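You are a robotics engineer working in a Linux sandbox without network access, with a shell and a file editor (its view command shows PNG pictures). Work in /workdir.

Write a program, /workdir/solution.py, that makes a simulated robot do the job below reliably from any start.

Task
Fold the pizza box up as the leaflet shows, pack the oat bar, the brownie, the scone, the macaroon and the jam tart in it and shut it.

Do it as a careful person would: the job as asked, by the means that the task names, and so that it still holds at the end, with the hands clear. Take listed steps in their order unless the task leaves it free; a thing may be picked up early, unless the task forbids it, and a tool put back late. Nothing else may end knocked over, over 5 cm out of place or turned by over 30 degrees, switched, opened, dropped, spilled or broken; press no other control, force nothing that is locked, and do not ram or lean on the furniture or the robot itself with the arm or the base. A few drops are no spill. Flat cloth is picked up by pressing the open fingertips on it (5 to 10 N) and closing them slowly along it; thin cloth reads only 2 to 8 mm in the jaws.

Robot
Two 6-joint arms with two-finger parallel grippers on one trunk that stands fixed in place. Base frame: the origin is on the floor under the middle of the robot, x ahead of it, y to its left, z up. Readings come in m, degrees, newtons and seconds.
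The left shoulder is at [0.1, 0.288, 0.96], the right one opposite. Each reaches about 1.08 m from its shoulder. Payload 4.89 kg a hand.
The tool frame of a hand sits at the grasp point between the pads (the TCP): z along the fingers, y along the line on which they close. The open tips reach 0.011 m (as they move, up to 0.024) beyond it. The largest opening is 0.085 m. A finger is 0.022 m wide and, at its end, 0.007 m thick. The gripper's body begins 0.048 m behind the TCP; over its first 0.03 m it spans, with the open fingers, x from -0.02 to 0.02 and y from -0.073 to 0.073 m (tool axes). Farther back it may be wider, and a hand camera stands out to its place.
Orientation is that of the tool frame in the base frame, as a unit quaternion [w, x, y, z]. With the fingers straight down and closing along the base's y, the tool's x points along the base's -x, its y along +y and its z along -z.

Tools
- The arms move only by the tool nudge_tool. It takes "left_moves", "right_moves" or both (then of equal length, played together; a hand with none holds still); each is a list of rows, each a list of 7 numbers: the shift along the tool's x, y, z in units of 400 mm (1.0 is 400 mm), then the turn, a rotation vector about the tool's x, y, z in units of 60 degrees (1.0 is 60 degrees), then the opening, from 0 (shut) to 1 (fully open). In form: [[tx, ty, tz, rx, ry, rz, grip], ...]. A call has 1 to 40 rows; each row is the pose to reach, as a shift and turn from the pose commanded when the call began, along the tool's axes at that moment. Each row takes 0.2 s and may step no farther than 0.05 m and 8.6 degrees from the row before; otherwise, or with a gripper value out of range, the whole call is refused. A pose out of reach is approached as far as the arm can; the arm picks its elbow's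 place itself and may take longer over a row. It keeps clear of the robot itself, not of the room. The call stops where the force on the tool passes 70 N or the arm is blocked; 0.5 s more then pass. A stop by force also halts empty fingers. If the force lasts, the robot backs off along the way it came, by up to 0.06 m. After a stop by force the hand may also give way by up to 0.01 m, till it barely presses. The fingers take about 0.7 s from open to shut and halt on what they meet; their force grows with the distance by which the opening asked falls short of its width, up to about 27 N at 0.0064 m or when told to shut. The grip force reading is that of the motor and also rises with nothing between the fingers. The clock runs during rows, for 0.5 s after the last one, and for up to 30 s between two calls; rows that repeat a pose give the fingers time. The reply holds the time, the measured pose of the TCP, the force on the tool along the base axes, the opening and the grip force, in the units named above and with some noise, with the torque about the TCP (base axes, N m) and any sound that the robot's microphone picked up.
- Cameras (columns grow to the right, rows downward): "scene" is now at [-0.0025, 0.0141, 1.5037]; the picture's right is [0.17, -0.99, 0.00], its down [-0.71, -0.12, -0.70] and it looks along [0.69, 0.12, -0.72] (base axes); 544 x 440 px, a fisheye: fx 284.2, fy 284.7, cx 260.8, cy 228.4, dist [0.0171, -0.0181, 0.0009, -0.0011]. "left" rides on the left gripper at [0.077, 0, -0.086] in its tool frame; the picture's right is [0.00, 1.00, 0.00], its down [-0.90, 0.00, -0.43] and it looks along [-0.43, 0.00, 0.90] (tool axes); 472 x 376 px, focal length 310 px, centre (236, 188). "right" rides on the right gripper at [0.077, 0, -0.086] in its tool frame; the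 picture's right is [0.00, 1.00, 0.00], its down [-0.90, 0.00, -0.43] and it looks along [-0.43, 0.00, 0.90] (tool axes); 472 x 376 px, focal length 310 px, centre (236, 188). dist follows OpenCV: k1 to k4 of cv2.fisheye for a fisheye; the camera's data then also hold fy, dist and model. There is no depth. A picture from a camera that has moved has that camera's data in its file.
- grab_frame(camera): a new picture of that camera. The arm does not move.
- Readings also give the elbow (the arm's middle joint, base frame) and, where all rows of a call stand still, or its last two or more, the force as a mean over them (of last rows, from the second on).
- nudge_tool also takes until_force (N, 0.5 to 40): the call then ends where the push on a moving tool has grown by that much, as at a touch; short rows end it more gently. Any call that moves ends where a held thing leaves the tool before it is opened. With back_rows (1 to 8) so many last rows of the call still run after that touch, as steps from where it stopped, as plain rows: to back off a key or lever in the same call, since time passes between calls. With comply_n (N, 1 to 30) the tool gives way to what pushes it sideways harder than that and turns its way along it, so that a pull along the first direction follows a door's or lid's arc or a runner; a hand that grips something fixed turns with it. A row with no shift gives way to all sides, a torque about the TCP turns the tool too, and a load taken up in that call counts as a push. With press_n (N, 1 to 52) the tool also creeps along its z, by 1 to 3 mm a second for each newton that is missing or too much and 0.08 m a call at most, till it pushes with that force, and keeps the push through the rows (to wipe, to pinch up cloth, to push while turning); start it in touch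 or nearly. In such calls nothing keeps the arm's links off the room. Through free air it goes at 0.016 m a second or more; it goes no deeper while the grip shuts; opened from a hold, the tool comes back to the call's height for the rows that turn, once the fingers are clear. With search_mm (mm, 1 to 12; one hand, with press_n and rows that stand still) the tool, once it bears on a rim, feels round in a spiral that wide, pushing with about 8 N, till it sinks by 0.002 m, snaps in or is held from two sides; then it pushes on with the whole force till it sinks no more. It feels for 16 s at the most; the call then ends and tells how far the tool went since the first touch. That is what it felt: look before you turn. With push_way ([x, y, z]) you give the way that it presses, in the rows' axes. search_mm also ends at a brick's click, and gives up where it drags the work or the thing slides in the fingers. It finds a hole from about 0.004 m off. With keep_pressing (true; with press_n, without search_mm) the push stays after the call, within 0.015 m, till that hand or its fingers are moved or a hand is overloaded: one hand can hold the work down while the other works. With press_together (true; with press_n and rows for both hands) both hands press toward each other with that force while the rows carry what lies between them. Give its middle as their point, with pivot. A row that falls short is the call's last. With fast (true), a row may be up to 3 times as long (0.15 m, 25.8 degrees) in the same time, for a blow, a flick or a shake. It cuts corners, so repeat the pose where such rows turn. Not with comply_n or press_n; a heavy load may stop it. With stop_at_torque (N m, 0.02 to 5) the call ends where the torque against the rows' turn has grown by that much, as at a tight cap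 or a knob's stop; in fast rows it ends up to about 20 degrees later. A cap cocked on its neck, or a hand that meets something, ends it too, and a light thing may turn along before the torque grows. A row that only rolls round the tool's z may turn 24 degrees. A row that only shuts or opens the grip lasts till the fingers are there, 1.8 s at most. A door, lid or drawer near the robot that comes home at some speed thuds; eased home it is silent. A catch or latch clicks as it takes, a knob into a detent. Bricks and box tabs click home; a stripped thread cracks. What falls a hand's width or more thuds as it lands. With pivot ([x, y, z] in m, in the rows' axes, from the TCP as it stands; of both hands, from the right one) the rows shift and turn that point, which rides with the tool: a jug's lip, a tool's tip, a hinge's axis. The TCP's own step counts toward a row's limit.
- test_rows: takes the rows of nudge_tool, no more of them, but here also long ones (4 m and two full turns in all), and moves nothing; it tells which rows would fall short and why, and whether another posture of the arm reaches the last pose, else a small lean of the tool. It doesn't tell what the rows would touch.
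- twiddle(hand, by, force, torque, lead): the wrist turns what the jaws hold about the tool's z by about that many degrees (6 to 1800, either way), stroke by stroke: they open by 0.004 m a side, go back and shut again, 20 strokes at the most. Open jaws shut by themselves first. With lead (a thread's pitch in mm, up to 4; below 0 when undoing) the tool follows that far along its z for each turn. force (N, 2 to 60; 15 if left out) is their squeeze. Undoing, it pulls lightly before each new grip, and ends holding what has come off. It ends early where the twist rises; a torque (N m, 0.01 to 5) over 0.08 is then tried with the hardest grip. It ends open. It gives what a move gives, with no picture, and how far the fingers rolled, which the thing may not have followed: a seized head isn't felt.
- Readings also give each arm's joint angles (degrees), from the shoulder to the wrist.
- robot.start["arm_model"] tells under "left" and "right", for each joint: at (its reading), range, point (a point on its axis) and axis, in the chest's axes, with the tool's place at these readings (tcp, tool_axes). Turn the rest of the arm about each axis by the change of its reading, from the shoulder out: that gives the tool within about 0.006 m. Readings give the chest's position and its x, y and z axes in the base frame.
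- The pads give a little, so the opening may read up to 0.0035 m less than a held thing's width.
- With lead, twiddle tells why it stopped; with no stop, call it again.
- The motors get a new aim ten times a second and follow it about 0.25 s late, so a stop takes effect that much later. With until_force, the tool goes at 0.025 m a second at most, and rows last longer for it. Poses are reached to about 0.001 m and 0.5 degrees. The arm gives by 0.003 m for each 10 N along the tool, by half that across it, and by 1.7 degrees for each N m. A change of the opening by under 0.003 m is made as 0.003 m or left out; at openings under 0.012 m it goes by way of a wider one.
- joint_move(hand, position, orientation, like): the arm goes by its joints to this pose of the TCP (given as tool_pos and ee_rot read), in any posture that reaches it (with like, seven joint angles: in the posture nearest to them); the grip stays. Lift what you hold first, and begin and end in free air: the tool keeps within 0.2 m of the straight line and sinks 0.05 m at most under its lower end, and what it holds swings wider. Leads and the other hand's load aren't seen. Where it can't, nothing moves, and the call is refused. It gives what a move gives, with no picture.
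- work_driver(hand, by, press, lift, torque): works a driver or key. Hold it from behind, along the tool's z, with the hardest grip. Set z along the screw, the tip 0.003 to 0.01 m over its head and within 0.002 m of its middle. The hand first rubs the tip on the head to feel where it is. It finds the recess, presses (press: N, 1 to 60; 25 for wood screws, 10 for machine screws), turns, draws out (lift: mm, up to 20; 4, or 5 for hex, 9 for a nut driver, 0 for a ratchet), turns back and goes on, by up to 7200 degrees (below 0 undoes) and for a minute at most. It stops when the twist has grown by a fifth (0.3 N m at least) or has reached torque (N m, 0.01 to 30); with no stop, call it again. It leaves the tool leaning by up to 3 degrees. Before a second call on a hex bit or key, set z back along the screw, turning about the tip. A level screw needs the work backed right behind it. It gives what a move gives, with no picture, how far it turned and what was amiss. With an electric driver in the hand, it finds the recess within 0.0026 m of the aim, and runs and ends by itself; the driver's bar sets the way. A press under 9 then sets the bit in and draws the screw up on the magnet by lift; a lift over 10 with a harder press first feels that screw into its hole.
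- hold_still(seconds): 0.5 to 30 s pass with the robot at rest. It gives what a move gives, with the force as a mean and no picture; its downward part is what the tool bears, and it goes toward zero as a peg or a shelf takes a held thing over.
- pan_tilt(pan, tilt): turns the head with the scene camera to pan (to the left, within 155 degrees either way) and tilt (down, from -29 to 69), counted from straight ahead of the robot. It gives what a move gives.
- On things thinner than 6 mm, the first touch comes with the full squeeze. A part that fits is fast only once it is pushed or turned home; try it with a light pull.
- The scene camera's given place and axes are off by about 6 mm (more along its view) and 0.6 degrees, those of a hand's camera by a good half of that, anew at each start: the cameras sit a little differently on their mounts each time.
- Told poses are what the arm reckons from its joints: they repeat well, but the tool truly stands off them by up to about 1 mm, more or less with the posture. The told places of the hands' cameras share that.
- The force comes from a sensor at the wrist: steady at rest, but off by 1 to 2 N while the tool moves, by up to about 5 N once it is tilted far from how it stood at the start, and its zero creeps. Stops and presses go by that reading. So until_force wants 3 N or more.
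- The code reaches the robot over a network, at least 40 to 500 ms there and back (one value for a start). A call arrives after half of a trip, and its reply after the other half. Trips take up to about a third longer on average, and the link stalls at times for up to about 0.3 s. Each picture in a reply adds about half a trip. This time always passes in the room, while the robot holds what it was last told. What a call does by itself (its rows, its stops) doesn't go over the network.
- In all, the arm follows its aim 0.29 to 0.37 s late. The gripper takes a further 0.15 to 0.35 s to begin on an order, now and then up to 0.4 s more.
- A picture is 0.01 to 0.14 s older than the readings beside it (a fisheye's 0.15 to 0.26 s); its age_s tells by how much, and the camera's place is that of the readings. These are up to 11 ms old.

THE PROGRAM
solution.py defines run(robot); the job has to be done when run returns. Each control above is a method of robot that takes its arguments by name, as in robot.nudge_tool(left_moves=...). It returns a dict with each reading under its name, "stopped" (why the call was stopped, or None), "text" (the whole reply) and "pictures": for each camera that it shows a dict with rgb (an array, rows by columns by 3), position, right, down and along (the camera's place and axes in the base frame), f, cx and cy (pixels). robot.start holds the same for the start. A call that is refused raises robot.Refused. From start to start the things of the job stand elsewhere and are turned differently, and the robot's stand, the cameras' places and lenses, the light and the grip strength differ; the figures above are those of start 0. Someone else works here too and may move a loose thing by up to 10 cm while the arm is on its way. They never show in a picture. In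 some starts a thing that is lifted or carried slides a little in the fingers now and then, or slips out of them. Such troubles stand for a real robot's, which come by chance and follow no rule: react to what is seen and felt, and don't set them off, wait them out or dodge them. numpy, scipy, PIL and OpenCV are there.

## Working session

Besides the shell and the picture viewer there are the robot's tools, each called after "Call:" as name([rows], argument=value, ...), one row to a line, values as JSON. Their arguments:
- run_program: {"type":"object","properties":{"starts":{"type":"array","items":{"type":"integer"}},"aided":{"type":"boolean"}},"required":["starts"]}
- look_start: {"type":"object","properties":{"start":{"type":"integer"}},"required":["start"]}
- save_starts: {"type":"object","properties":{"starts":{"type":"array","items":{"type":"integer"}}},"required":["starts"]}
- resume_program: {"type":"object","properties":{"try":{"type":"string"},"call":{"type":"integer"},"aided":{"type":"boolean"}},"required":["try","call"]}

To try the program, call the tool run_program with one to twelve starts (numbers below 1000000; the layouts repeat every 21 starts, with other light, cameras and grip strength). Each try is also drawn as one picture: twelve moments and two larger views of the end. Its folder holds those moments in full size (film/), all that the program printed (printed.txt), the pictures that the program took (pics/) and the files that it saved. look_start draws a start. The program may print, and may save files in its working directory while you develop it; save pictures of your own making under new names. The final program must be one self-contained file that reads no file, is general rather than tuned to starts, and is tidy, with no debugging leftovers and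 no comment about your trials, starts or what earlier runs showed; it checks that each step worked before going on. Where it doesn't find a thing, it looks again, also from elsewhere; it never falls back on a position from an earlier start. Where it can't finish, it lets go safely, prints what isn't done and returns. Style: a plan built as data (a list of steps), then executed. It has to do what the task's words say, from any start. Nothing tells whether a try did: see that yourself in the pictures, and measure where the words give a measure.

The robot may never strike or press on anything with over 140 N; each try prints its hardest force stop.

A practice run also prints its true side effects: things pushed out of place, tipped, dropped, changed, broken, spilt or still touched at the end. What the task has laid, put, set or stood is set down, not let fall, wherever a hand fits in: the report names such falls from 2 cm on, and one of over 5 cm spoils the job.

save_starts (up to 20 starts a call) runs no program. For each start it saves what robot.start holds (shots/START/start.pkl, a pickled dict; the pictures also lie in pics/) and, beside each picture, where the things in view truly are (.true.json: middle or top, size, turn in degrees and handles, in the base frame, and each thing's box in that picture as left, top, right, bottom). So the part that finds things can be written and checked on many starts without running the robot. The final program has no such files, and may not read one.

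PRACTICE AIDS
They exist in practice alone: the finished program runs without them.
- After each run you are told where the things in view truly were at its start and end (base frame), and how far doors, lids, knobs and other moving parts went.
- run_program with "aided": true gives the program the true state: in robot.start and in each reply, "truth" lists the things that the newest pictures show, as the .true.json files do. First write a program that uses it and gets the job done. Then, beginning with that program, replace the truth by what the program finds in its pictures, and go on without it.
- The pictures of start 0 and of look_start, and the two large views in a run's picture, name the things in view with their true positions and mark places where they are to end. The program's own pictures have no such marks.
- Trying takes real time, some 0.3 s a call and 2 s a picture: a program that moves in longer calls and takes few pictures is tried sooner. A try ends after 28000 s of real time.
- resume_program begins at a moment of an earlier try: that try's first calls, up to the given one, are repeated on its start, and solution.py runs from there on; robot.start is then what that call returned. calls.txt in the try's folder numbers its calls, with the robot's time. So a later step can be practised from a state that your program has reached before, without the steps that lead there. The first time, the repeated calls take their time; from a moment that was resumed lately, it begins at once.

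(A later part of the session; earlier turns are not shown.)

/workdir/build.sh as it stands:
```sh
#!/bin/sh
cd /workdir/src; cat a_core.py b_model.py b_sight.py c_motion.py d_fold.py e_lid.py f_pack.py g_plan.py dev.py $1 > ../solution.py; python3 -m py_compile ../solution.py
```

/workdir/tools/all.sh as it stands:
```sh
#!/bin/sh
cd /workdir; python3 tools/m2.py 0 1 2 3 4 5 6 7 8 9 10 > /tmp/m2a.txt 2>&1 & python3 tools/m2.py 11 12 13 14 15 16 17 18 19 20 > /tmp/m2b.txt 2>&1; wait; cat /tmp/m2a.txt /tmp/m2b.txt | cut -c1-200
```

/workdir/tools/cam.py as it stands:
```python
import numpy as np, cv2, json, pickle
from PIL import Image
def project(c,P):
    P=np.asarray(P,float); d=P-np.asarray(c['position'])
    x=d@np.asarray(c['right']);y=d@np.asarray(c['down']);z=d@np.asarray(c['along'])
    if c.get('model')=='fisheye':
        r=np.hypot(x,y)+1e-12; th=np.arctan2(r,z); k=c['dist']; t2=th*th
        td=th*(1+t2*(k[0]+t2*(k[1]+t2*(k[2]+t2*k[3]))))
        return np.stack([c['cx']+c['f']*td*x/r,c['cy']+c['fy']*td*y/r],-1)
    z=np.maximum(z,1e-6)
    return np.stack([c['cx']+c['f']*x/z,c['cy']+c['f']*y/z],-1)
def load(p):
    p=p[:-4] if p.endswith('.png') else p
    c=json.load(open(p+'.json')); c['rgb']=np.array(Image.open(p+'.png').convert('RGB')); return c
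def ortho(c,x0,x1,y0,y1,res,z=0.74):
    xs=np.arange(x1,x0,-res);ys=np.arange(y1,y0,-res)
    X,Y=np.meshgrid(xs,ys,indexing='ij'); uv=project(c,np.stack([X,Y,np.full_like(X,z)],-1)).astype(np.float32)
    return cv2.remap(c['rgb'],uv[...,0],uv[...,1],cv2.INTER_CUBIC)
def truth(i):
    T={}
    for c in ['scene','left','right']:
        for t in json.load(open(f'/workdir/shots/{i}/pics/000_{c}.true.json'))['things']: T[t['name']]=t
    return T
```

```bash
cd /workdir && cat src/c_motion.py
```

```text
# ---------------------------------------------------------------- keeping clear

ROOMY = 0.02
CLEAR = 0.1                                   # height over the table at which a hand is free to travel
HIGH = 1.24                                   # height at which a hand hides nothing from the head
TRUNK = Block(np.array([-0.13, 0, 0.3]), np.eye(3), np.array([0.3, 0.55, 0.5]))
CAMERA_PLACE = np.array([0.077, 0, -0.086])
CAMERA_AXES = np.stack([Y, unit([-0.9, 0, -0.43]), unit([-0.43, 0, 0.9])], 1)


class Option(NamedTuple):
    """One way to do a stroke: the hand, the choices made, their cost and the poses that the hand passes."""
    hand: str
    choice: tuple
    cost: float
    poses: list


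def sweep(hand, poses):
    """The arm's balls at each pose; None if one is out of reach or the wrist would pass its limit."""
    rolls = []
    for pose in poses:
        rolls.append(roll_of(hand, pose))
        if rolls[-1] is None:
            return None
    if np.abs(np.unwrap(rolls, period=360)).max() > ROLL_LIMIT:
        return None
    return [balls(hand, pose) for pose in poses]


class Cell:
    """The robot together with what it knows of the table and the things on it."""

    def __init__(self, robot):
        self.rig = Rig(robot)
        self.mounts = {camera: np.zeros(8) for camera in (*HANDS, "scene")}
        self.whites = {camera: [] for camera in self.mounts}
        self.table = None
        self.fixtures = {}         # blocks that must not be touched
        self.carton = None
        self.fresh = False         # whether the carton has been held, and left alone, since it was last seen
        self.holder = None         # the hand that presses the carton down
        self.berth = None          # how the carton was last slid, and where it then lay
        self.unsure = []           # other angles that its panels may have sprung to
        self.pastries = {}         # where each pastry was last seen
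        self.packed = {}           # place and turn in the box of those that are in it
        self.doubt = 0.0           # how much chance weighs in a choice, so that another attempt goes another way
        self.chance = np.random.default_rng(0)

    @property
    def top(self):
        return self.table.corner[2]

    def room_gap(self, body, blocks=(), without=()):
        top = self.table.block((0, 0, -0.1), (self.table.depth, self.table.length, 0))
        fixtures = [block for name, block in self.fixtures.items() if name not in without]
        return min(block_gap(body[FINGER_BALLS:], [top]), block_gap(body, [*fixtures, *blocks]))

    def widen(self):
        """Keep farther from the walls and the trunk from now on."""
        for name, block in self.fixtures.items():
            if name not in ("board", "leaflet"):
                self.fixtures[name] = block._replace(rounding=min(block.rounding + 0.008, 0.024))

    def body(self, hand):
        pose = self.rig.aim[hand]
        for back in np.arange(0, 0.2, 0.01):
            body = balls(hand, pose.shifted(back * unit(SHOULDER[hand] - pose.p)))
            if body is not None:
                return body
        return hand_balls(pose.grip) * [0, 0, 0, 1] + [*pose.p, 0.1]

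    # Routes

    def blend(self, hand, start, goal, vias):
        """Poses from start to goal by way of (share of the turn, place) points; None if out of reach."""
        rolls = [roll_of(hand, start), roll_of(hand, goal)]
        if rolls[0] is None:
            rolls[0] = MIRROR[hand] * self.rig.reading[hand + "_joint angles"][-1]
        tilt = math.degrees(math.acos(np.clip(start.R[:, 2] @ goal.R[:, 2], -1, 1)))
        stops, poses = [(0.0, start.p), *vias, (1.0, goal.p)], []
        for (t0, p0), (t1, p1) in zip(stops, stops[1:]):
            count = math.ceil(max(np.linalg.norm(p1 - p0) / 0.035,
                                  (t1 - t0) * math.hypot(tilt, rolls[1] - rolls[0]) / 7, 1))
            for k in np.arange(1, count + 1) / count:
                t = t0 + (t1 - t0) * k
                poses.append(rolled_pose(hand, p0 + (p1 - p0) * k, unit(start.R[:, 2] * (1 - t) + goal.R[:, 2] * t),
                                         rolls[0] * (1 - t) + rolls[1] * t, goal.grip))
                if poses[-1] is None:
                    return None
        return poses

    def route(self, hand, goal):
        """The shortest way found that keeps clear of everything."""
        start, other, blocks = self.rig.aim[hand], self.body(OTHER[hand]), self.carton.blocks()

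        def gap(pose):
            body = balls(hand, pose)
            if body is None:
                return ROOMY
            return min(self.room_gap(body, blocks), ball_gap(body, other), body[:FINGER_BALLS, 2].min() - self.top - 0.02)

        wanted = min(ROOMY, gap(start) - 0.003, gap(goal) - 0.003)
        home = level(SHOULDER[hand] - (start.p + goal.p) / 2)
        chance, best, best_gap = self.chance, None, -1.0
        for size in (0, *np.linspace(0.03, 0.3, 300)):
            shares = np.sort(chance.choice([0, 0, 0.25, 0.5, 0.75, 1, 1], chance.integers(1, 4) if size else 0))
            vias = [(chance.choice([t, 0.5]) if len(shares) == 1 else t, start.p + (goal.p - start.p) * t
                     + size * (chance.uniform(0, 1) * Z + chance.uniform(-0.1, 1) * home
                               + chance.uniform(-1, 1) * cross(Z, home))) for t in shares]
            poses = self.blend(hand, start, goal, vias)
            if poses is None:
                continue
            least = 1.0
            for k in chance.permutation(len(poses)):
                least = min(least, gap(poses[k]))
                if least < min(best_gap, wanted):
                    break
            if least >= wanted:
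                return poses
            if least > best_gap:
                best, best_gap = poses, least
        return best if best_gap > 0.006 else None

    def join(self, hand, goal):
        """Go to a pose while the other hand stays where it is."""
        self.rig.settle(hand)
        poses = self.route(hand, goal)
        if poses is None:
            raise NoWay(f"there is no free way for the {hand} hand")
        self.rig.move(hand, poses, step=0.045)
        self.rig.settle(hand)

    def travel(self, hand, goal):
        if hand == self.holder:
            self.let_go()
        try:
            self.join(hand, goal)
        except NoWay:
            self.park(OTHER[hand])
            self.join(hand, goal)

    def park(self, hand, avoid=None, height=HIGH):
        """Take a hand back toward its shoulder, clear of the balls to avoid."""
        if hand == self.holder:
            self.let_go()
        self.rig.settle(hand)
        now = self.rig.aim[hand]
        avoid = self.body(OTHER[hand]) if avoid is None else np.vstack([avoid, self.body(OTHER[hand])])
        roll, places = np.clip(roll_of(hand, now) or 0, -120, 120), []
        for bearing in range(-75, 46, 15):
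            p = SHOULDER[hand] + 0.38 * swing(X, Y, bearing)[0]
            pose = rolled_pose(hand, np.array([p[0], p[1], height]), -Z, roll, now.grip)
            body = balls(hand, pose)
            places.append((2 * min(self.room_gap(body), 0.05) + min(ball_gap(body, avoid), 0.15)
                           - 0.0003 * abs(bearing - math.degrees(math.asin(self.table.inward[1]))), pose))
        for _, pose in sorted(places, key=lambda place: -place[0])[:2]:
            poses = self.route(hand, pose)
            if poses:
                self.rig.move(hand, poses, step=0.045)
                return True
        return False

    def make_way(self, hand, swept):
        """Clear the other hand out of the balls that this one will sweep."""
        if self.holder != OTHER[hand] and ball_gap(swept, self.body(OTHER[hand])) < 2 * ROOMY:
            self.park(OTHER[hand], swept, self.top + 0.3)

    def rise(self, hand):
        self.rig.shift(hand, max(self.top + CLEAR + 0.002 - self.rig.aim[hand].p[2], 0) * Z, step=0.03)

    def rank(self, options, blocks, without=()):
        """The options that can be done, best first, each with its score and the balls that it sweeps."""
        ranked = []
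        for option in options:
            bodies = sweep(option.hand, option.poses)
            if bodies is not None:
                gap = min(self.room_gap(body, blocks, without) for body in bodies)
                if gap > 0.001:
                    score = min(gap, ROOMY) - option.cost + self.chance.uniform(0, self.doubt)
                    ranked.append((score, option, np.vstack(bodies)))
        return sorted(ranked, key=lambda entry: -entry[0])

    def options(self, stroke, choices, hands=HANDS):
        """stroke(carton, *choice) gives a cost and poses."""
        made = [(choice, *stroke(self.carton, *choice)) for choice in itertools.product(*choices)]
        return [Option(hand, *entry) for hand in hands for entry in made]

    # Looking

    def view(self, camera):
        view = View(camera, self.rig.picture(camera), np.vstack([self.body(hand) for hand in HANDS]), self.mounts[camera])
        self.whites[camera].append(view.palest())
        view.white = np.median(self.whites[camera], 0)
        return view

    def foresee(self, hand, pose):
        """The view that a hand would have from a pose."""
        right, down, along = (pose.R @ CAMERA_AXES).T
        picture = {**self.rig.robot.start["pictures"][hand], "position": pose.p + pose.R @ CAMERA_PLACE,
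                   "right": right, "down": down, "along": along}
        arms = [balls(hand, pose), *([self.body(self.holder)] if self.holder else [])]
        return View(hand, picture, np.vstack(arms), np.zeros(8))

    def viewpoints(self, hands, target, distance, slant=0):
        """Poses that point a hand's camera at a target, about slant degrees off the vertical; the best first."""
        options = []
        for hand, (lean, veer), roll in itertools.product(
                hands, [(0, 0), *itertools.product((18, 36), (0, -50, 50))], range(0, 360, 30)):
            home = level(SHOULDER[hand] - target)
            R = axes(leaning(turn(Z, veer) @ home, lean), turn(Z, roll) @ home)
            along = R @ CAMERA_AXES[:, 2]
            pose = Pose(target - distance * along - R @ CAMERA_PLACE, R, 1.0)
            cost = 0.0004 * abs(math.degrees(math.acos(-along[2])) - slant) + 0.0001 * lean
            effort = 0.00004 * degrees_between(R, self.rig.aim[hand].R) + 0.01 * np.linalg.norm(pose.p - self.rig.aim[hand].p)
            options.append(Option(hand, (), cost + effort, [pose]))
        return [(score, option, body) for score, option, body in self.rank(options, self.carton.blocks())
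                if score + option.cost > 0.012 and (not self.holder or ball_gap(body, self.body(self.holder)) > ROOMY)]

    def telling(self, carton, view, marks):
        """Which marks have bare table behind them and run across the carton, and which run along it."""
        points, edge, _ = mark_places(carton, marks)
        behind = view.place + (points - view.place) * ((self.top - view.place[2]) / (points[:, 2:] - view.place[2]))
        depth, along, _ = self.table.local(behind).T
        bare = (depth > 0.015) & (along > 0.015) & (along < self.table.length - 0.015)
        for centre, R, half, rounding in self.fixtures.values():
            bare &= (np.abs((behind - centre) @ R)[:, :2] > half[:2] + rounding + 0.008).any(1)
        across, tipped = np.abs(edge @ carton.x) > 0.6, marks_of(marks, ["base"] if carton.angles["base"] else [])
        return bare & across & ~tipped, bare & ~across

    def best_views(self, hands, focus, slant=0, watch=()):
        """Viewpoints sorted by how much of the carton's contour they show, and how plainly the watched angles."""
        rated, bent = [], self.carton.folded({name: self.carton.angles[name] - 10 for other in watch for name in other})
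        for score, option, body in self.viewpoints(hands, self.carton.at(*focus), 0.33, slant)[:48 if watch else 24]:
            view = self.foresee(option.hand, option.poses[0])
            marks = contour(self.carton, view)
            across, along = self.telling(self.carton, view, marks)
            moved = ((contour_pixels(bent, view, marks) - contour_pixels(self.carton, view, marks)) * marks[:, 6:]).sum(1)
            plain = np.minimum(np.abs(moved[across | along]), 8).sum()
            rated.append((score + 0.0008 * min(across.sum(), 40) + 0.0005 * min(along.sum(), 60) + 0.0002 * min(plain, 150),
                          option, body))
        return sorted(rated, key=lambda entry: -entry[0])

    def agrees(self, carton, matches, loose=()):
        """Whether the marks that must show were found, leaving out the panels whose angles are in doubt."""
        for view, marks, hits in matches:
            firm = ~marks_of(marks, loose)
            for expected in self.telling(carton, view, marks):
                if hits[expected & firm].sum() < 0.5 * (expected & firm).sum() - 3:
                    return False
        return True

    def fit(self, view, watch):
        """Fit the carton to a view; watch lists other angles that panels may have. Returns whether it fits."""
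        loose = sorted({name for other in watch for name in other})
        play = {name: 3.0 for name, angle in self.carton.angles.items() if angle} | dict.fromkeys(loose, 7.0)
        best = (-1.0, None, None)
        for angles in [{}, *watch]:
            carton, matches = fit_carton(self.carton.folded(angles), [view], play)
            found = expected = 1
            for _, marks, hits in matches:
                bare = np.logical_or(*self.telling(carton, view, marks))
                found, expected = found + hits[bare].sum(), expected + bare.sum()
            if found / expected > best[0] + 0.04:
                best = (found / expected, carton, matches)
            if best[0] > 0.88:
                break
        _, carton, matches = best
        if not self.agrees(carton, matches, loose):
            return False
        self.carton = self.carton.placed(carton.centre, carton.yaw).folded({name: carton.angles[name] for name in loose})
        return True

    def look(self, hands=HANDS, focus=(0, 0), watch=(), slant=0):
        """Take a hand's camera over the carton and bring the carton's place and the watched angles up to date."""
        tried = []
        for _, option, body in self.best_views([hand for hand in hands if hand != self.holder], focus, slant, watch):
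            if any(degrees_between(R, option.poses[0].R) < 40 for R in tried):
                continue
            tried.append(option.poses[0].R)
            self.make_way(option.hand, body)
            self.travel(option.hand, option.poses[0])
            if self.fit(self.view(option.hand), watch):
                self.fresh = bool(self.holder)
                return
            if len(tried) == 2:
                break
        raise Failed("the carton is not seen where it should be")

    def glance(self, camera):
        """Make sure, from where a camera is, that the carton has not been moved since the last look."""
        view = self.view(camera)
        carton, matches = fit_carton(self.carton, [view], {n: 3.0 for n, angle in self.carton.angles.items() if angle})
        shift = np.linalg.norm(carton.centre - self.carton.centre)
        say("     glance", camera, self.agrees(carton, matches), round(shift, 4))
        if not self.agrees(carton, matches) or shift > (0.012 if camera == "scene" else 0.008):
            raise Failed("the carton has been moved")

    # Sharing the work between the hands

    def alone(self, stroke, choices, blocks=(), without=()):
        """Choose a one-handed stroke, clear the other hand out of its way and go to its first pose."""
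        self.let_go()
        ranked = self.rank(self.options(stroke, choices), blocks, without)
        if not ranked:
            raise OutOfReach("it is out of reach")
        _, option, swept = ranked[0]
        self.make_way(option.hand, swept)
        self.travel(option.hand, option.poses[0])
        return option

    def holds(self, hand, spots):
        """Ways to press the carton down with two fingertips at one of the spots."""
        for k, spot in enumerate(spots):
            point = self.carton.at(*spot, CARD)
            if self.table.local(point)[0] < 0.035:
                continue
            home = level(SHOULDER[hand] - point)
            for veer, lean, flip in itertools.product(range(-80, 81, 20), (12, 25, 35, 43), (1, -1)):
                toward = turn(Z, veer) @ home
                R = axes(leaning(toward, lean), flip * toward)
                p = point - R[:, 2] * tip_depth(0.5)
                p[2] = point[2] + tip_reach(R, -Z, 0.5)
                pose = Pose(p, R, 0.5)
                yield Option(hand, (), 0.001 * k + 0.00005 * abs(lean - 25), [pose.shifted(0.085 * Z), pose])

    def team(self, options, spots, moving, states):
        """Choose a stroke and a hold that keep clear of each other, and of the carton in the states that it passes."""
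        passed = [block for state in states for block in self.carton.folded(state).blocks()]
        strokes = self.rank(options, self.carton.blocks(without=moving))
        best = (-1.0, None, None, None)
        for hand in HANDS:
            own = [stroke for stroke in strokes if stroke[1].hand == hand]
            if not own:
                continue
            holds = self.rank(self.holds(OTHER[hand], spots), passed)
            if self.holder == OTHER[hand] and any(np.linalg.norm(self.carton.at(*spot) - self.held_at()) < 0.025
                                                  for spot in spots):
                body = self.body(self.holder)
                if block_gap(body, passed) > 0.004:
                    holds.insert(0, (min(block_gap(body, passed), ROOMY) + 0.012, None, body))
            for (score, option, swept), (hold_score, hold, body) in itertools.product(own, holds):
                if score + hold_score + 1.5 * ROOMY > best[0]:
                    gap = ball_gap(swept, body)
                    total = score + hold_score + 1.5 * min(gap, ROOMY)
                    if gap > 0.006 and total > best[0]:
                        best = (total, option, hold, body)
        if best[1] is None:
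            raise OutOfReach("the hands cannot both get at it")
        return best[1:]

    def hold(self, option, body):
        self.let_go()
        self.make_way(option.hand, body)
        self.travel(option.hand, option.poses[0])
        if self.rig.move(option.hand, [option.poses[1].shifted(0.004 * Z)], step=0.005, until_force=8):
            raise Failed("something is under the holding hand")
        self.holder = option.hand
        self.rig.press(self.holder, 40, keep_pressing=True)

    def together(self, stroke, choices, spots, moving, states):
        """Choose as team does, press the carton down, look at it and go to the stroke's first pose."""
        for _ in range(3):
            before = self.carton
            option, hold, body = self.team(self.options(stroke, choices), spots, moving, states)
            if hold:
                self.hold(hold, body)
            elif self.rig.force(self.holder)[2] < 25:
                self.rig.press(self.holder, 40, keep_pressing=True)
            if not self.fresh:
                self.look([option.hand], focus=(0, np.clip(spots[0][1], -0.16, 0)))
            if np.linalg.norm(self.carton.centre - before.centre) < 0.006 and abs(self.carton.yaw - before.yaw) < 2:
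                poses = stroke(self.carton, *option.choice)[1]
                self.travel(option.hand, poses[0])
                if self.holder:
                    self.fresh = False
                    return option.hand, option.choice, poses
        raise Failed("the carton does not stay where it is held")

    def held_at(self):
        pose = self.rig.aim[self.holder]
        return pose.p + pose.R[:, 2] * tip_depth(pose.grip)

    def let_go(self):
        hand, self.holder, self.fresh = self.holder, None, False
        if hand:
            self.rig.shift(hand, 0.035 * Z, step=0.012)
            self.rig.settle(hand)
            self.rise(hand)


# ---------------------------------------------------------------- getting one's bearings

def head_view(cell, point):
    cell.rig.take(cell.rig.robot.pan_tilt(pan=math.degrees(math.atan2(point[1], point[0])), tilt=45))
    return cell.view("scene")


def measure_room(cell, view):
    """The table, and what stands on it and may stand round it."""
    table = cell.table = find_table(view, cell.carton)
    length, depth = table.length, table.depth
    cell.fixtures = {
        "trunk": TRUNK,
        "left wall": table.block((-1.5, length + 0.002, -0.7), (1, length + 0.5, 1.2)),
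        "right wall": table.block((-1.5, -0.5, -0.7), (1, -0.09, 1.2)),
        "right post": table.block((-0.05, -0.5, -0.7), (1, 0, 1.2)),
        "back wall": table.block((depth, -0.5, -0.7), (1, length + 0.5, 1.2)),
        "leaflet": find_leaflet(view, cell.carton, table),
        "board": find_board(view, cell.carton, table),
    }


def feel_table(cell):
    """The table's height, from a touch on the carton's base."""
    def stroke(carton, veer, lean, flip):
        toward = turn(Z, veer) @ -carton.x
        R = axes(leaning(toward, lean), flip * toward)
        pose = Pose(carton.at(0, 0, CARD) + Z * tip_reach(R, -Z), R)
        return 0.0004 * lean, [pose.shifted(0.08 * Z), pose.shifted(0.012 * Z)]

    hand, _, _, poses = cell.alone(stroke, [(0, -60, 60), (0, 15, 30), (1, -1)])
    cell.rig.move(hand, poses[1:], step=0.02)
    if not cell.rig.shift(hand, -0.024 * Z, step=0.001, until_force=4):
        raise Failed("the table was not felt")
    height = cell.rig.tip_height(hand) - CARD
    cell.rise(hand)
    return height


def survey(cell):
    """Find the blank and the room with the head, then the blank's exact place and the cameras' with both hands."""
    for hand in HANDS:
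        if cell.fixtures:
            cell.park(hand)
        else:
            cell.rig.shift(hand, (HIGH - cell.rig.aim[hand].p[2]) * Z)
    found = []
    for pan in (-15, 25, -55, 60):
        ahead = Carton(0.7 * swing(X, Y, pan)[0] + TABLE_HEIGHT * Z, 0)
        found.append(search_carton(head_view(cell, ahead.centre), ahead, 0.45, np.arange(-180, 180, 5)))
        if found[-1][0] > 0.09:
            break
    guess = max(found, key=lambda entry: entry[0])[1]
    views = [head_view(cell, guess.centre)]
    score, guess = search_carton(views[0], guess, 0.15, np.arange(-180, 180, 5))
    if score < 0.06:
        raise Failed("the blank was not found")
    cell.carton = fit_carton(guess, views, {})[0]
    measure_room(cell, views[0])
    for hand in sorted(HANDS, key=lambda hand: np.linalg.norm(SHOULDER[hand] - cell.carton.centre)):
        choices, taken = cell.best_views([hand], (0, -0.02), slant=15), []
        for _ in range(min(3, len(choices))):
            _, option, body = max(choices, key=lambda entry: entry[0] + 0.0005 * min(
                [degrees_between(R, entry[1].poses[0].R) for R in taken] + [130]))
            taken.append(option.poses[0].R)
            cell.make_way(hand, body)
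            cell.travel(hand, option.poses[0])
            views.append(cell.view(hand))
    cell.carton, matches = fit_carton(cell.carton, views, {}, cell.mounts, height_play=0.01)
    measure_room(cell, views[0])
    if not cell.agrees(cell.carton, matches[1:]):
        raise Failed("the views of the blank do not agree")
    centre = np.array([*cell.carton.centre[:2], feel_table(cell)])
    cell.carton = fit_carton(cell.carton.placed(centre, cell.carton.yaw), views, {}, cell.mounts)[0]
    measure_room(cell, views[0])
    for hand in HANDS:
        cell.rig.correct(hand, np.array([*cell.mounts[hand][6:], 0]))


def find_again(cell):
    """Lift both hands out of the head's view, search for the carton and look at it closely."""
    for hand in HANDS:
        cell.park(hand)
    view = head_view(cell, cell.carton.centre)
    score, guess = max((search_carton(view, cell.carton.folded(angles), 0.16, np.arange(-40, 41, 4))
                        for angles in [{}, *cell.unsure]), key=lambda entry: entry[0])
    note("again", round(score, 3), guess.centre - cell.carton.centre, guess.yaw - cell.carton.yaw)
    if score > 0.05:
        cell.carton = guess.placed(fit_carton(guess, [view], {})[0].centre, guess.yaw)
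    cell.look(watch=cell.unsure)
```

```bash
cd /workdir && ./build.sh && time python3 tools/m2.py 14v
```

```text
T52 cpu0.6 find the blank r(0, 0, 1)g48 []
T127 cpu1.4 fold the near side up l(-0.07, 5, 0, 1)H21 l(-0.05, 28, 0, 1)H43 [(47, 78), (44, 85), (17, 69)]
T158 cpu0.4 draw the blank to the table's edge r(0, 0, 1)g60 [(29, 94), (24, 60)]
T233 cpu1.2 fold the far side up r(-0.05, -8, 0, -1)H29 r(-0.05, -12, -28, -1)k31 [(21, 58), (19, 57), (14, 59)]
T275 cpu0.3 fold the far front ear in r(1, 0)H16 [(19, 65)]
T323 cpu0.5 fold the near front ear in l(-1, 0)H32 [(36, 116)]
T371 cpu0.3 fold the near back ear in r(-1, -8)H29 [(16, 54)]
T407 cpu0.3 fold the far back ear in r(1, 0)k39 [(18, 58)]
T487 cpu0.9 stand the front wall up l(0, 0, 12, 1)H38 l(22, 28, 1)H40 [(18, 80), (36, 109)]
T546 cpu0.8 roll the front wall over its ears and lock it r(0.04, 12, 1)H32 [(19, 61)]
T574 cpu0.4 bring the lid within reach of both hands r(0, 0, 1)g65 [(54, 82), (36, 56)]
T622 cpu1.3 fold the back wall up r(-35, 56, 0)H92 [(14, 59), (12, 72)]
T640 cpu0.8 lay the lid on the table r(0, 0, 1)k72 [(27, 66)]
T705 cpu1.7 fold the near wing up l(-0.05, 0, -12, -1)H20 l(-0.05, 0, -15, -1)k21 [(9, 59), (9, 59), (9, 59)]
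T792 cpu1.2 fold the far wing up r(-0.05, 5, 0, -1)H26 r(-0.05, 0, 0, -1)k34 [(26, 59), (26, 60), (15, 80)]
T843 cpu0.7 fold the flap up r(0, 0, 0, 1)k63 r(0, 0, 0, 1)k31 [(17, 68), (16, 80)]
T894 cpu1.3 raise the lid r(-35, 56, 90)H78 [(9, 58), (27, 58)]
T918 cpu0.4 push the box fully onto the table r(0, 0, 1)g65 [(39, 54), (52, 136)]
T951 cpu1.9 pack the oat bar r(0, 0, 0, -1, 0, 0)g11 [(52, 136)]
T984 cpu1.8 pack the brownie r(90, 0, 0, 1, 0, 0)g12 [(52, 136)]
T1031 cpu3.7 pack the scone r(120, 0, 0, -1, 0, 0)g10 [(52, 136)]
T1069 cpu3.9 pack the macaroon r(60, 0, 0, 1, 0, 0)g13 [(45, 61)]
T1107 cpu4.4 pack the jam tart r(150, 0, 0, 1, 0, 0)g12 [(52, 136)]
T1108 cpu0.0 see that all five are in the box []
T1196 cpu2.3 shut the lid [(59, 104), (98, 87)]
T1204 cpu0.0 take the hands away []
14 ok sim 1204 calls 770 cpu 33 looks 39 weakest [(9, 59), (9, 59), (9, 59)]
real	0m32.977s
user	0m33.733s
sys	0m0.108s
```

```bash
cd /workdir && time sh tools/all.sh
```

```text
Still running in the background as job /tmp/bash_jobs.1000/2a452cb7515f (pid 11076).
```

```bash
cd /workdir && cat src/d_fold.py
```

```text
# ---------------------------------------------------------------- folding the tray

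GIVE = 0.00036     # how far the arm yields sideways, in m for each N
KEEPS = 0.59       # the share of a fold that stays once the card has sprung back
TABS = 2           # on the inner wall; each clicks as it enters its slot
FLIPS = (1, -1)


def finger_axes(out, outward, sideways, flip):
    """Tool axes that turn the shut fingers' narrow side toward a crease, and their cost."""
    z = -Z - out * math.tan(math.radians(outward)) - cross(Z, out) * math.tan(math.radians(sideways))
    return axes(z, flip * out), 0.0004 * abs(outward) + 0.0003 * abs(sideways)


def lift_edge(cell, name, alongs, spots, to=55):
    """Pry a flat panel off the table: push on its edge toward the crease and take it up by friction."""
    rig, length = cell.rig, PANELS[name].length

    def stroke(carton, along, *lean):
        crease, out, _ = carton.crease(name, along)
        R, cost = finger_axes(out, *lean)
        sideways = cross(Z, out)
        edge = crease + out * length - Z * CARD / 2 - sideways * (R[:, 2] @ sideways) * tip_depth(0)
        pose = Pose(edge + out * tip_reach(R, -out) + Z * tip_reach(R, -Z), R)
        return 2 * cost + 0.001 * alongs.index(along), [
            pose.shifted(0.008 * out + 0.08 * Z), pose.shifted(0.008 * out), pose.shifted(length * (swing(out, Z, to)[0] - out))]

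    hand, _, poses = cell.together(stroke, [alongs, (0, -8, 5), (0, -12, 12, -24, 24, -34, 34), FLIPS], spots,
                                   with_children(name), [{name: to}])
    out = cell.carton.crease(name)[1]

    def along_arc(start, radius, angles, **options):
        rig.move(hand, [start.shifted(radius * (swing(out, Z, a)[0] - out)) for a in angles], **options)
        return (rig.force(hand) - idle) @ swing(out, Z, angles[-1])[0]

    for below in (0.005, 0.0, 0.005, 0.0):
        rig.move(hand, [poses[1].shifted(0.006 * Z)], step=0.025)
        if rig.shift(hand, -0.011 * Z, step=0.001, until_force=4):
            rig.shift(hand, 0.0004 * Z, dwell=1)
        else:
            rig.shift(hand, (0.005 - below) * Z, dwell=1)
        idle = rig.force(hand)
        if not rig.shift(hand, -0.016 * out, step=0.001, until_force=4):
            raise Failed(f"the edge of the {name} was not felt")
        rig.shift(hand, -13 * GIVE * out - 0.0012 * Z, step=0.002, dwell=2)
        push = (rig.force(hand) - idle) @ out
        rig.shift(hand, -(17 - push) * GIVE * out, step=0.002, dwell=2)
        start = rig.aim[hand]
        radius = length - (rig.place(hand) - start.p) @ out
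        borne = along_arc(start, radius, (5, 11, 18, 25), dwell=1)
        note("pried", name, hand, round(push, 1), round(borne, 1))
        if borne > 3:
            more = max(14 - borne, 0) * GIVE
            borne = along_arc(start.shifted(-more * out), radius - more, np.linspace(30, to, 6), dwell=7)
            note("lifted", round(borne, 1))
        rig.shift(hand, 0.025 * out + 0.005 * Z, step=0.02)
        if borne > 3:
            cell.rise(hand)
            cell.carton = cell.carton.folded({name: 20})
            return
        rig.settle(hand)
    raise Failed(f"the {name} did not come up with the finger")


def behind_panel(R, crease, out, length, angle, lap, table):
    """The pose in which the shut fingers bear on the outer face of a panel that stands at this angle."""
    away, face = swing(out, Z, angle)
    up, along = -R[:, 2], cross(Z, out)
    up = unit(up - along * (up @ along))
    point = crease + length * away - face * CARD / 2 - lap * (up if up @ face > 0 else away)
    corners = tip_corners(R)
    p = point - corners[np.argmax(corners @ (face - out if angle < 90 else face))]
    p -= along * ((p + R[:, 2] * tip_depth(0) - crease) @ along)
    p[2] = max(p[2], table + CARD / 2 + tip_reach(R, -Z))
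    return Pose(p, R)


def push_over(cell, name, alongs, spots, to):
    """Push a lifted panel well past the upright and keep it there, so that it springs back to about upright."""
    rig, begin = cell.rig, np.clip(cell.carton.angles[name] - 12, 8, 45)

    def arc(carton, along, R, angles):
        crease, out, _ = carton.crease(name, along)
        return [behind_panel(R, crease, out, PANELS[name].length, a, 0.01, cell.top) for a in angles]

    def stroke(carton, along, *lean):
        out = carton.crease(name)[1]
        R, cost = finger_axes(out, *lean)
        poses = arc(carton, along, R, (begin, 60, 90, 115, to))
        first = poses[0].shifted(0.008 * out)
        return cost + 0.001 * alongs.index(along), [first.shifted(0.075 * Z), first, *poses, poses[2].shifted(0.05 * Z)]

    hand, (along, *_), poses = cell.together(stroke, [alongs, (0, -12, 15, 28), (0, -15, 15, -28, 28), FLIPS], spots,
                                             with_children(name), either(name, 60, 90, 115, to))
    idle = rig.force(hand)
    rig.move(hand, [poses[1], *arc(cell.carton, along, poses[0].R, np.arange(to, begin, -5)[::-1])], step=0.02, dwell=1)
    borne = np.linalg.norm(rig.force(hand) - idle)
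    note("pushed", name, hand, round(borne, 1))
    probe(cell)
    rig.wait(9)
    rig.move(hand, arc(cell.carton, along, poses[0].R, np.arange(to, 69, -8)), step=0.025)
    cell.rise(hand)
    cell.carton = cell.carton.folded({name: KEEPS * (to - 4) if borne > 1.8 else 0})


def fold_up(cell, name, alongs, spots, rest, least):
    """Fold a panel that lies on the table so that it comes to rest at an angle, and no lower than least."""
    to = 4 + rest / KEEPS
    for _ in range(3):
        if cell.carton.angles[name] < 12:
            lift_edge(cell, name, alongs, spots)
        push_over(cell, name, alongs, spots, to)
        cell.look(focus=(0, np.clip(spots[0][1], -0.16, 0)), watch=either(name, 68, 50, 20, 0))
        if cell.carton.angles[name] > least:
            return
        to = min(to + min(rest - cell.carton.angles[name], 4) / KEEPS, 166)
    raise Failed(f"the {name} does not stay up")


def fold_ear(cell, name, spots, to):
    """Pinch an ear from above and turn it about its crease."""
    rig, side, now = cell.rig, PANELS[name].parent, cell.carton.angles[name]

    def pinch(carton, angle, flip, lean, grip=0.0, over=0.0):
        upright = carton.folded({side: np.clip(carton.angles[side], 86, 89.5)})
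        crease, out, inner = upright.crease(name)
        up, away = upright.plate(side)[2], swing(out, inner, angle)[0]
        wrist = swing(up, away, lean)[0]
        return Pose(crease + 0.038 * away + (0.013 + over) * up + tip_depth(0) * wrist, axes(-wrist, flip * away), grip)

    def stroke(carton, *grasp):
        return 0.0008 * abs(grasp[1]), [pinch(carton, now, *grasp, 0.55, 0.045), pinch(carton, now, *grasp, 0.55),
                                        *(pinch(carton, a, *grasp) for a in (45, 80, 115, to)),
                                        pinch(carton, 92, *grasp, 0.25, 0.045)]

    hand, grasp, poses = cell.together(stroke, [FLIPS, (0, -8, 8, -16, 16)], spots, with_children(side),
                                       either(name, now, 90, to))
    if rig.move(hand, [poses[1]], step=0.005, until_force=6):
        raise Failed(f"the fingers came down on the {name}")
    rig.grip(hand, 0)
    if not 0.001 < rig.width(hand) < 0.006:
        raise Failed(f"the {name} is not between the fingers")
    rig.move(hand, [pinch(cell.carton, a, *grasp) for a in np.linspace(now, to, 20)])
    note("ear", name, hand, rig.width(hand), rig.force(hand))
    probe(cell)
    rig.wait(9)
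    held = 0.001 < rig.width(hand) < 0.006
    rig.move(hand, [pinch(cell.carton, a, *grasp) for a in np.linspace(to, 92, 9)])
    rig.grip(hand, 0.25)
    rig.move(hand, [poses[-1]], step=0.025)
    if not held:
        raise Failed(f"the {name} slipped out of the fingers")
    cell.carton = cell.carton.folded({name: KEEPS * to})


def wall_state(wall, roll):
    return {"front wall": wall, "wall top": roll / 3, "inner wall": roll * 2 / 3}


FRONT = [*with_children("front wall"), "near front ear", "far front ear"]


def raise_front(cell, spots):
    """Get under the inner wall, stand the front wall up against the ears and start the roll."""
    rig = cell.rig
    states = [(0, 16), (10, 20), (20, 22), (35, 24), (50, 25), (65, 25), (80, 25), (90, 30), (91, 50), (91, 70), (91, 90)]
    if cell.carton.angles["inner wall"] < 12:
        lift_edge(cell, "inner wall", (0,), spots)

    def arc(carton, R):
        return [behind_panel(R, carton.folded(wall_state(wall, roll)).crease("inner wall")[0], carton.y,
                             PANELS["inner wall"].length, wall + roll, 0.012, cell.top) for wall, roll in states]

    def stroke(carton, outward, *lean):
        R, cost = finger_axes(carton.y, outward, *lean)
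        poses = arc(carton, R)
        first = poses[0].shifted(0.012 * carton.y)
        return cost - 0.0008 * outward, [first.shifted(0.08 * Z), first, *poses[::2], poses[-1].shifted(0.06 * Z)]

    hand, _, poses = cell.together(stroke, [(22, 10), (0, -15, 15, -28, 28), FLIPS], spots, FRONT,
                                   [wall_state(*state) for state in states[::3]])
    way, idle = arc(cell.carton, poses[0].R), rig.force(hand)
    rig.move(hand, [poses[1]], step=0.025)
    rig.move(hand, way, step=0.006, dwell=1)
    borne = np.linalg.norm(rig.force(hand) - idle)
    note("front", hand, round(borne, 1))
    probe(cell)
    rig.move(hand, [*way[-2:3:-1], way[4].shifted(0.02 * cell.carton.y + 0.03 * Z)], step=0.02)
    cell.rise(hand)
    if borne < 2:
        raise Failed("the front wall was not felt")
    cell.carton = cell.carton.folded(wall_state(49, 36))


def top_press(carton, x, lean, back, roll):
    """A push down on the top of the front wall with the shut fingertips."""
    R = axes(turn(carton.x, back) @ leaning(carton.x, lean), turn(Z, roll) @ carton.y)
    corners = tip_corners(R)
    lowest = corners[corners[:, 2] < corners[:, 2].min() + 0.004].mean(0)
    pose = Pose(carton.at(x, 0.092, 0.05) - lowest * [1, 1, 0] + Z * tip_reach(R, -Z), R)
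    return 0.0001 * abs(lean) + 0.0004 * abs(back) + 0.002 * (roll % 180 > 0), [pose.shifted(0.05 * Z), pose]


def roll_wall(cell, spots):
    """Roll the inner wall over with one finger while the other backs the front wall, squeeze it and click it home."""
    rig, wide = cell.rig, 0.47

    def astride(carton, R, x, y, z, grip):
        """Fingers on both sides of the front wall, the outer pad at y and the tips at height z."""
        tips = carton.at(x, y - grip * STROKE / 2, z)
        return Pose(tips - carton.x * (R[:, 2] @ carton.x) * tip_depth(grip) + Z * tip_reach(R, -Z, grip), R, grip)

    def on_inner_wall(carton, R, x, wall, roll):
        point, _, away, face = carton.folded(wall_state(wall, roll)).plate("inner wall")
        touch = point + 0.032 * away - face * CARD / 2 - carton.centre
        return astride(carton, R, x, touch @ carton.y + 0.007 + wide * STROKE, touch[2], wide)

    def presses(hand, pinch):
        """The other hand's pushes on the wall's top that keep clear of this hand's pinch."""
        body = balls(hand, pinch)
        gaps = [(score, option, ball_gap(swept, body)) for score, option, swept in tops[OTHER[hand]]]
        return sorted(((score + 1.5 * min(gap, ROOMY), option) for score, option, gap in gaps if gap > 0.005),
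                      key=lambda entry: -entry[0])

    def stroke(carton, x, lean, flip):
        R = axes(leaning(carton.x, lean), flip * carton.x)
        first = on_inner_wall(carton, R, x, 45, 40).shifted(0.01 * carton.y)
        pinch = astride(carton, R, x, 0.099, 0.013, 0.14)
        helped = [presses(hand, pinch) for hand in HANDS if roll_of(hand, pinch) is not None]
        cost = 0.0005 * abs(lean) - min((found[0][0] if found else -1 for found in helped), default=-1)
        return cost, [first.shifted(0.03 * Z), first, on_inner_wall(carton, R, x, 90, 70),
                      astride(carton, R, x, 0.0995, 0.026, wide), pinch]

    places = [x for x in (-0.07, -0.048, 0.048, 0.07) if cell.table.local(cell.carton.at(x, 0.09))[0] > 0.005]
    tops = {hand: cell.rank(cell.options(top_press, [places, (0, -15, 15, -28, 28, -40, 40), (0, -10, 10), (0, 90, 180, 270)],
                                         [hand]), []) for hand in HANDS}
    hand, (x, _, _), poses = cell.together(stroke, [(0.04, 0.02, -0.02), (0, -12, 12), FLIPS], spots, FRONT,
                                           [wall_state(90, 90)])
    carton, R, helpers = cell.carton, poses[0].R, presses(hand, poses[-1])
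    if not helpers:
        raise Failed("the other hand cannot get at the wall's top")
    rig.move(hand, [poses[1], *(on_inner_wall(carton, R, x, *s) for s in ((55, 50), (70, 55), (85, 60), (90, 70)))], step=0.008)
    rig.move(hand, [astride(carton, R, x, 0.0995, z, wide) for z in (0.055, 0.026)], step=0.003, dwell=2)
    rig.move(hand, [astride(carton, R, x, 0.099, 0.026, grip) for grip in np.linspace(wide, 0.14, 22)], dwell=4)
    rig.move(hand, [poses[-1]], step=0.004)
    rig.grip(hand, 0)
    note("rolled", hand, x, rig.width(hand), rig.force(hand))
    probe(cell)
    cell.carton = carton.folded(wall_state(90, 180))
    try:
        if not 0.007 < rig.width(hand) < 0.012:
            raise Failed("the inner wall did not roll over")
        click_home(cell, hand, helpers[0][1].choice)
    except Failed:
        if rig.clicks < TABS:
            cell.carton = carton.folded(wall_state(51, 100))
            raise
    finally:
        rig.grip(hand, 0.4)
        cell.rise(hand)
    walls = ("near side", "far side", "near front ear", "far front ear", *with_children("front wall"))
    cell.carton = carton.folded(dict.fromkeys(walls, 90.0))


def click_home(cell, pinching, choice):
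    """Push the top of the pinched front wall down, and ease the pinch, until its tabs are in their slots."""
    rig, hand = cell.rig, OTHER[pinching]
    above, pose = top_press(cell.carton, *choice)[1]
    cell.let_go()
    cell.join(hand, above)
    rig.move(hand, [pose.shifted(0.008 * Z)], step=0.02)
    try:
        for grip, newtons in ((0, 30), (0, 50), (0.125, 52), (0.125, 15), (0, 52), (0.125, 52)):
            if rig.clicks < TABS:
                rig.grip(pinching, grip, dwell=2)
            if rig.clicks < TABS:
                rig.press(hand, newtons, keep_pressing=True)
                note("top", grip, newtons, rig.place(hand)[2] - pose.p[2], rig.width(pinching), rig.clicks)
    finally:
        rig.shift(hand, 0.05 * Z, step=0.015)
    if rig.clicks < TABS:
        raise Failed("the tabs did not click home")
```

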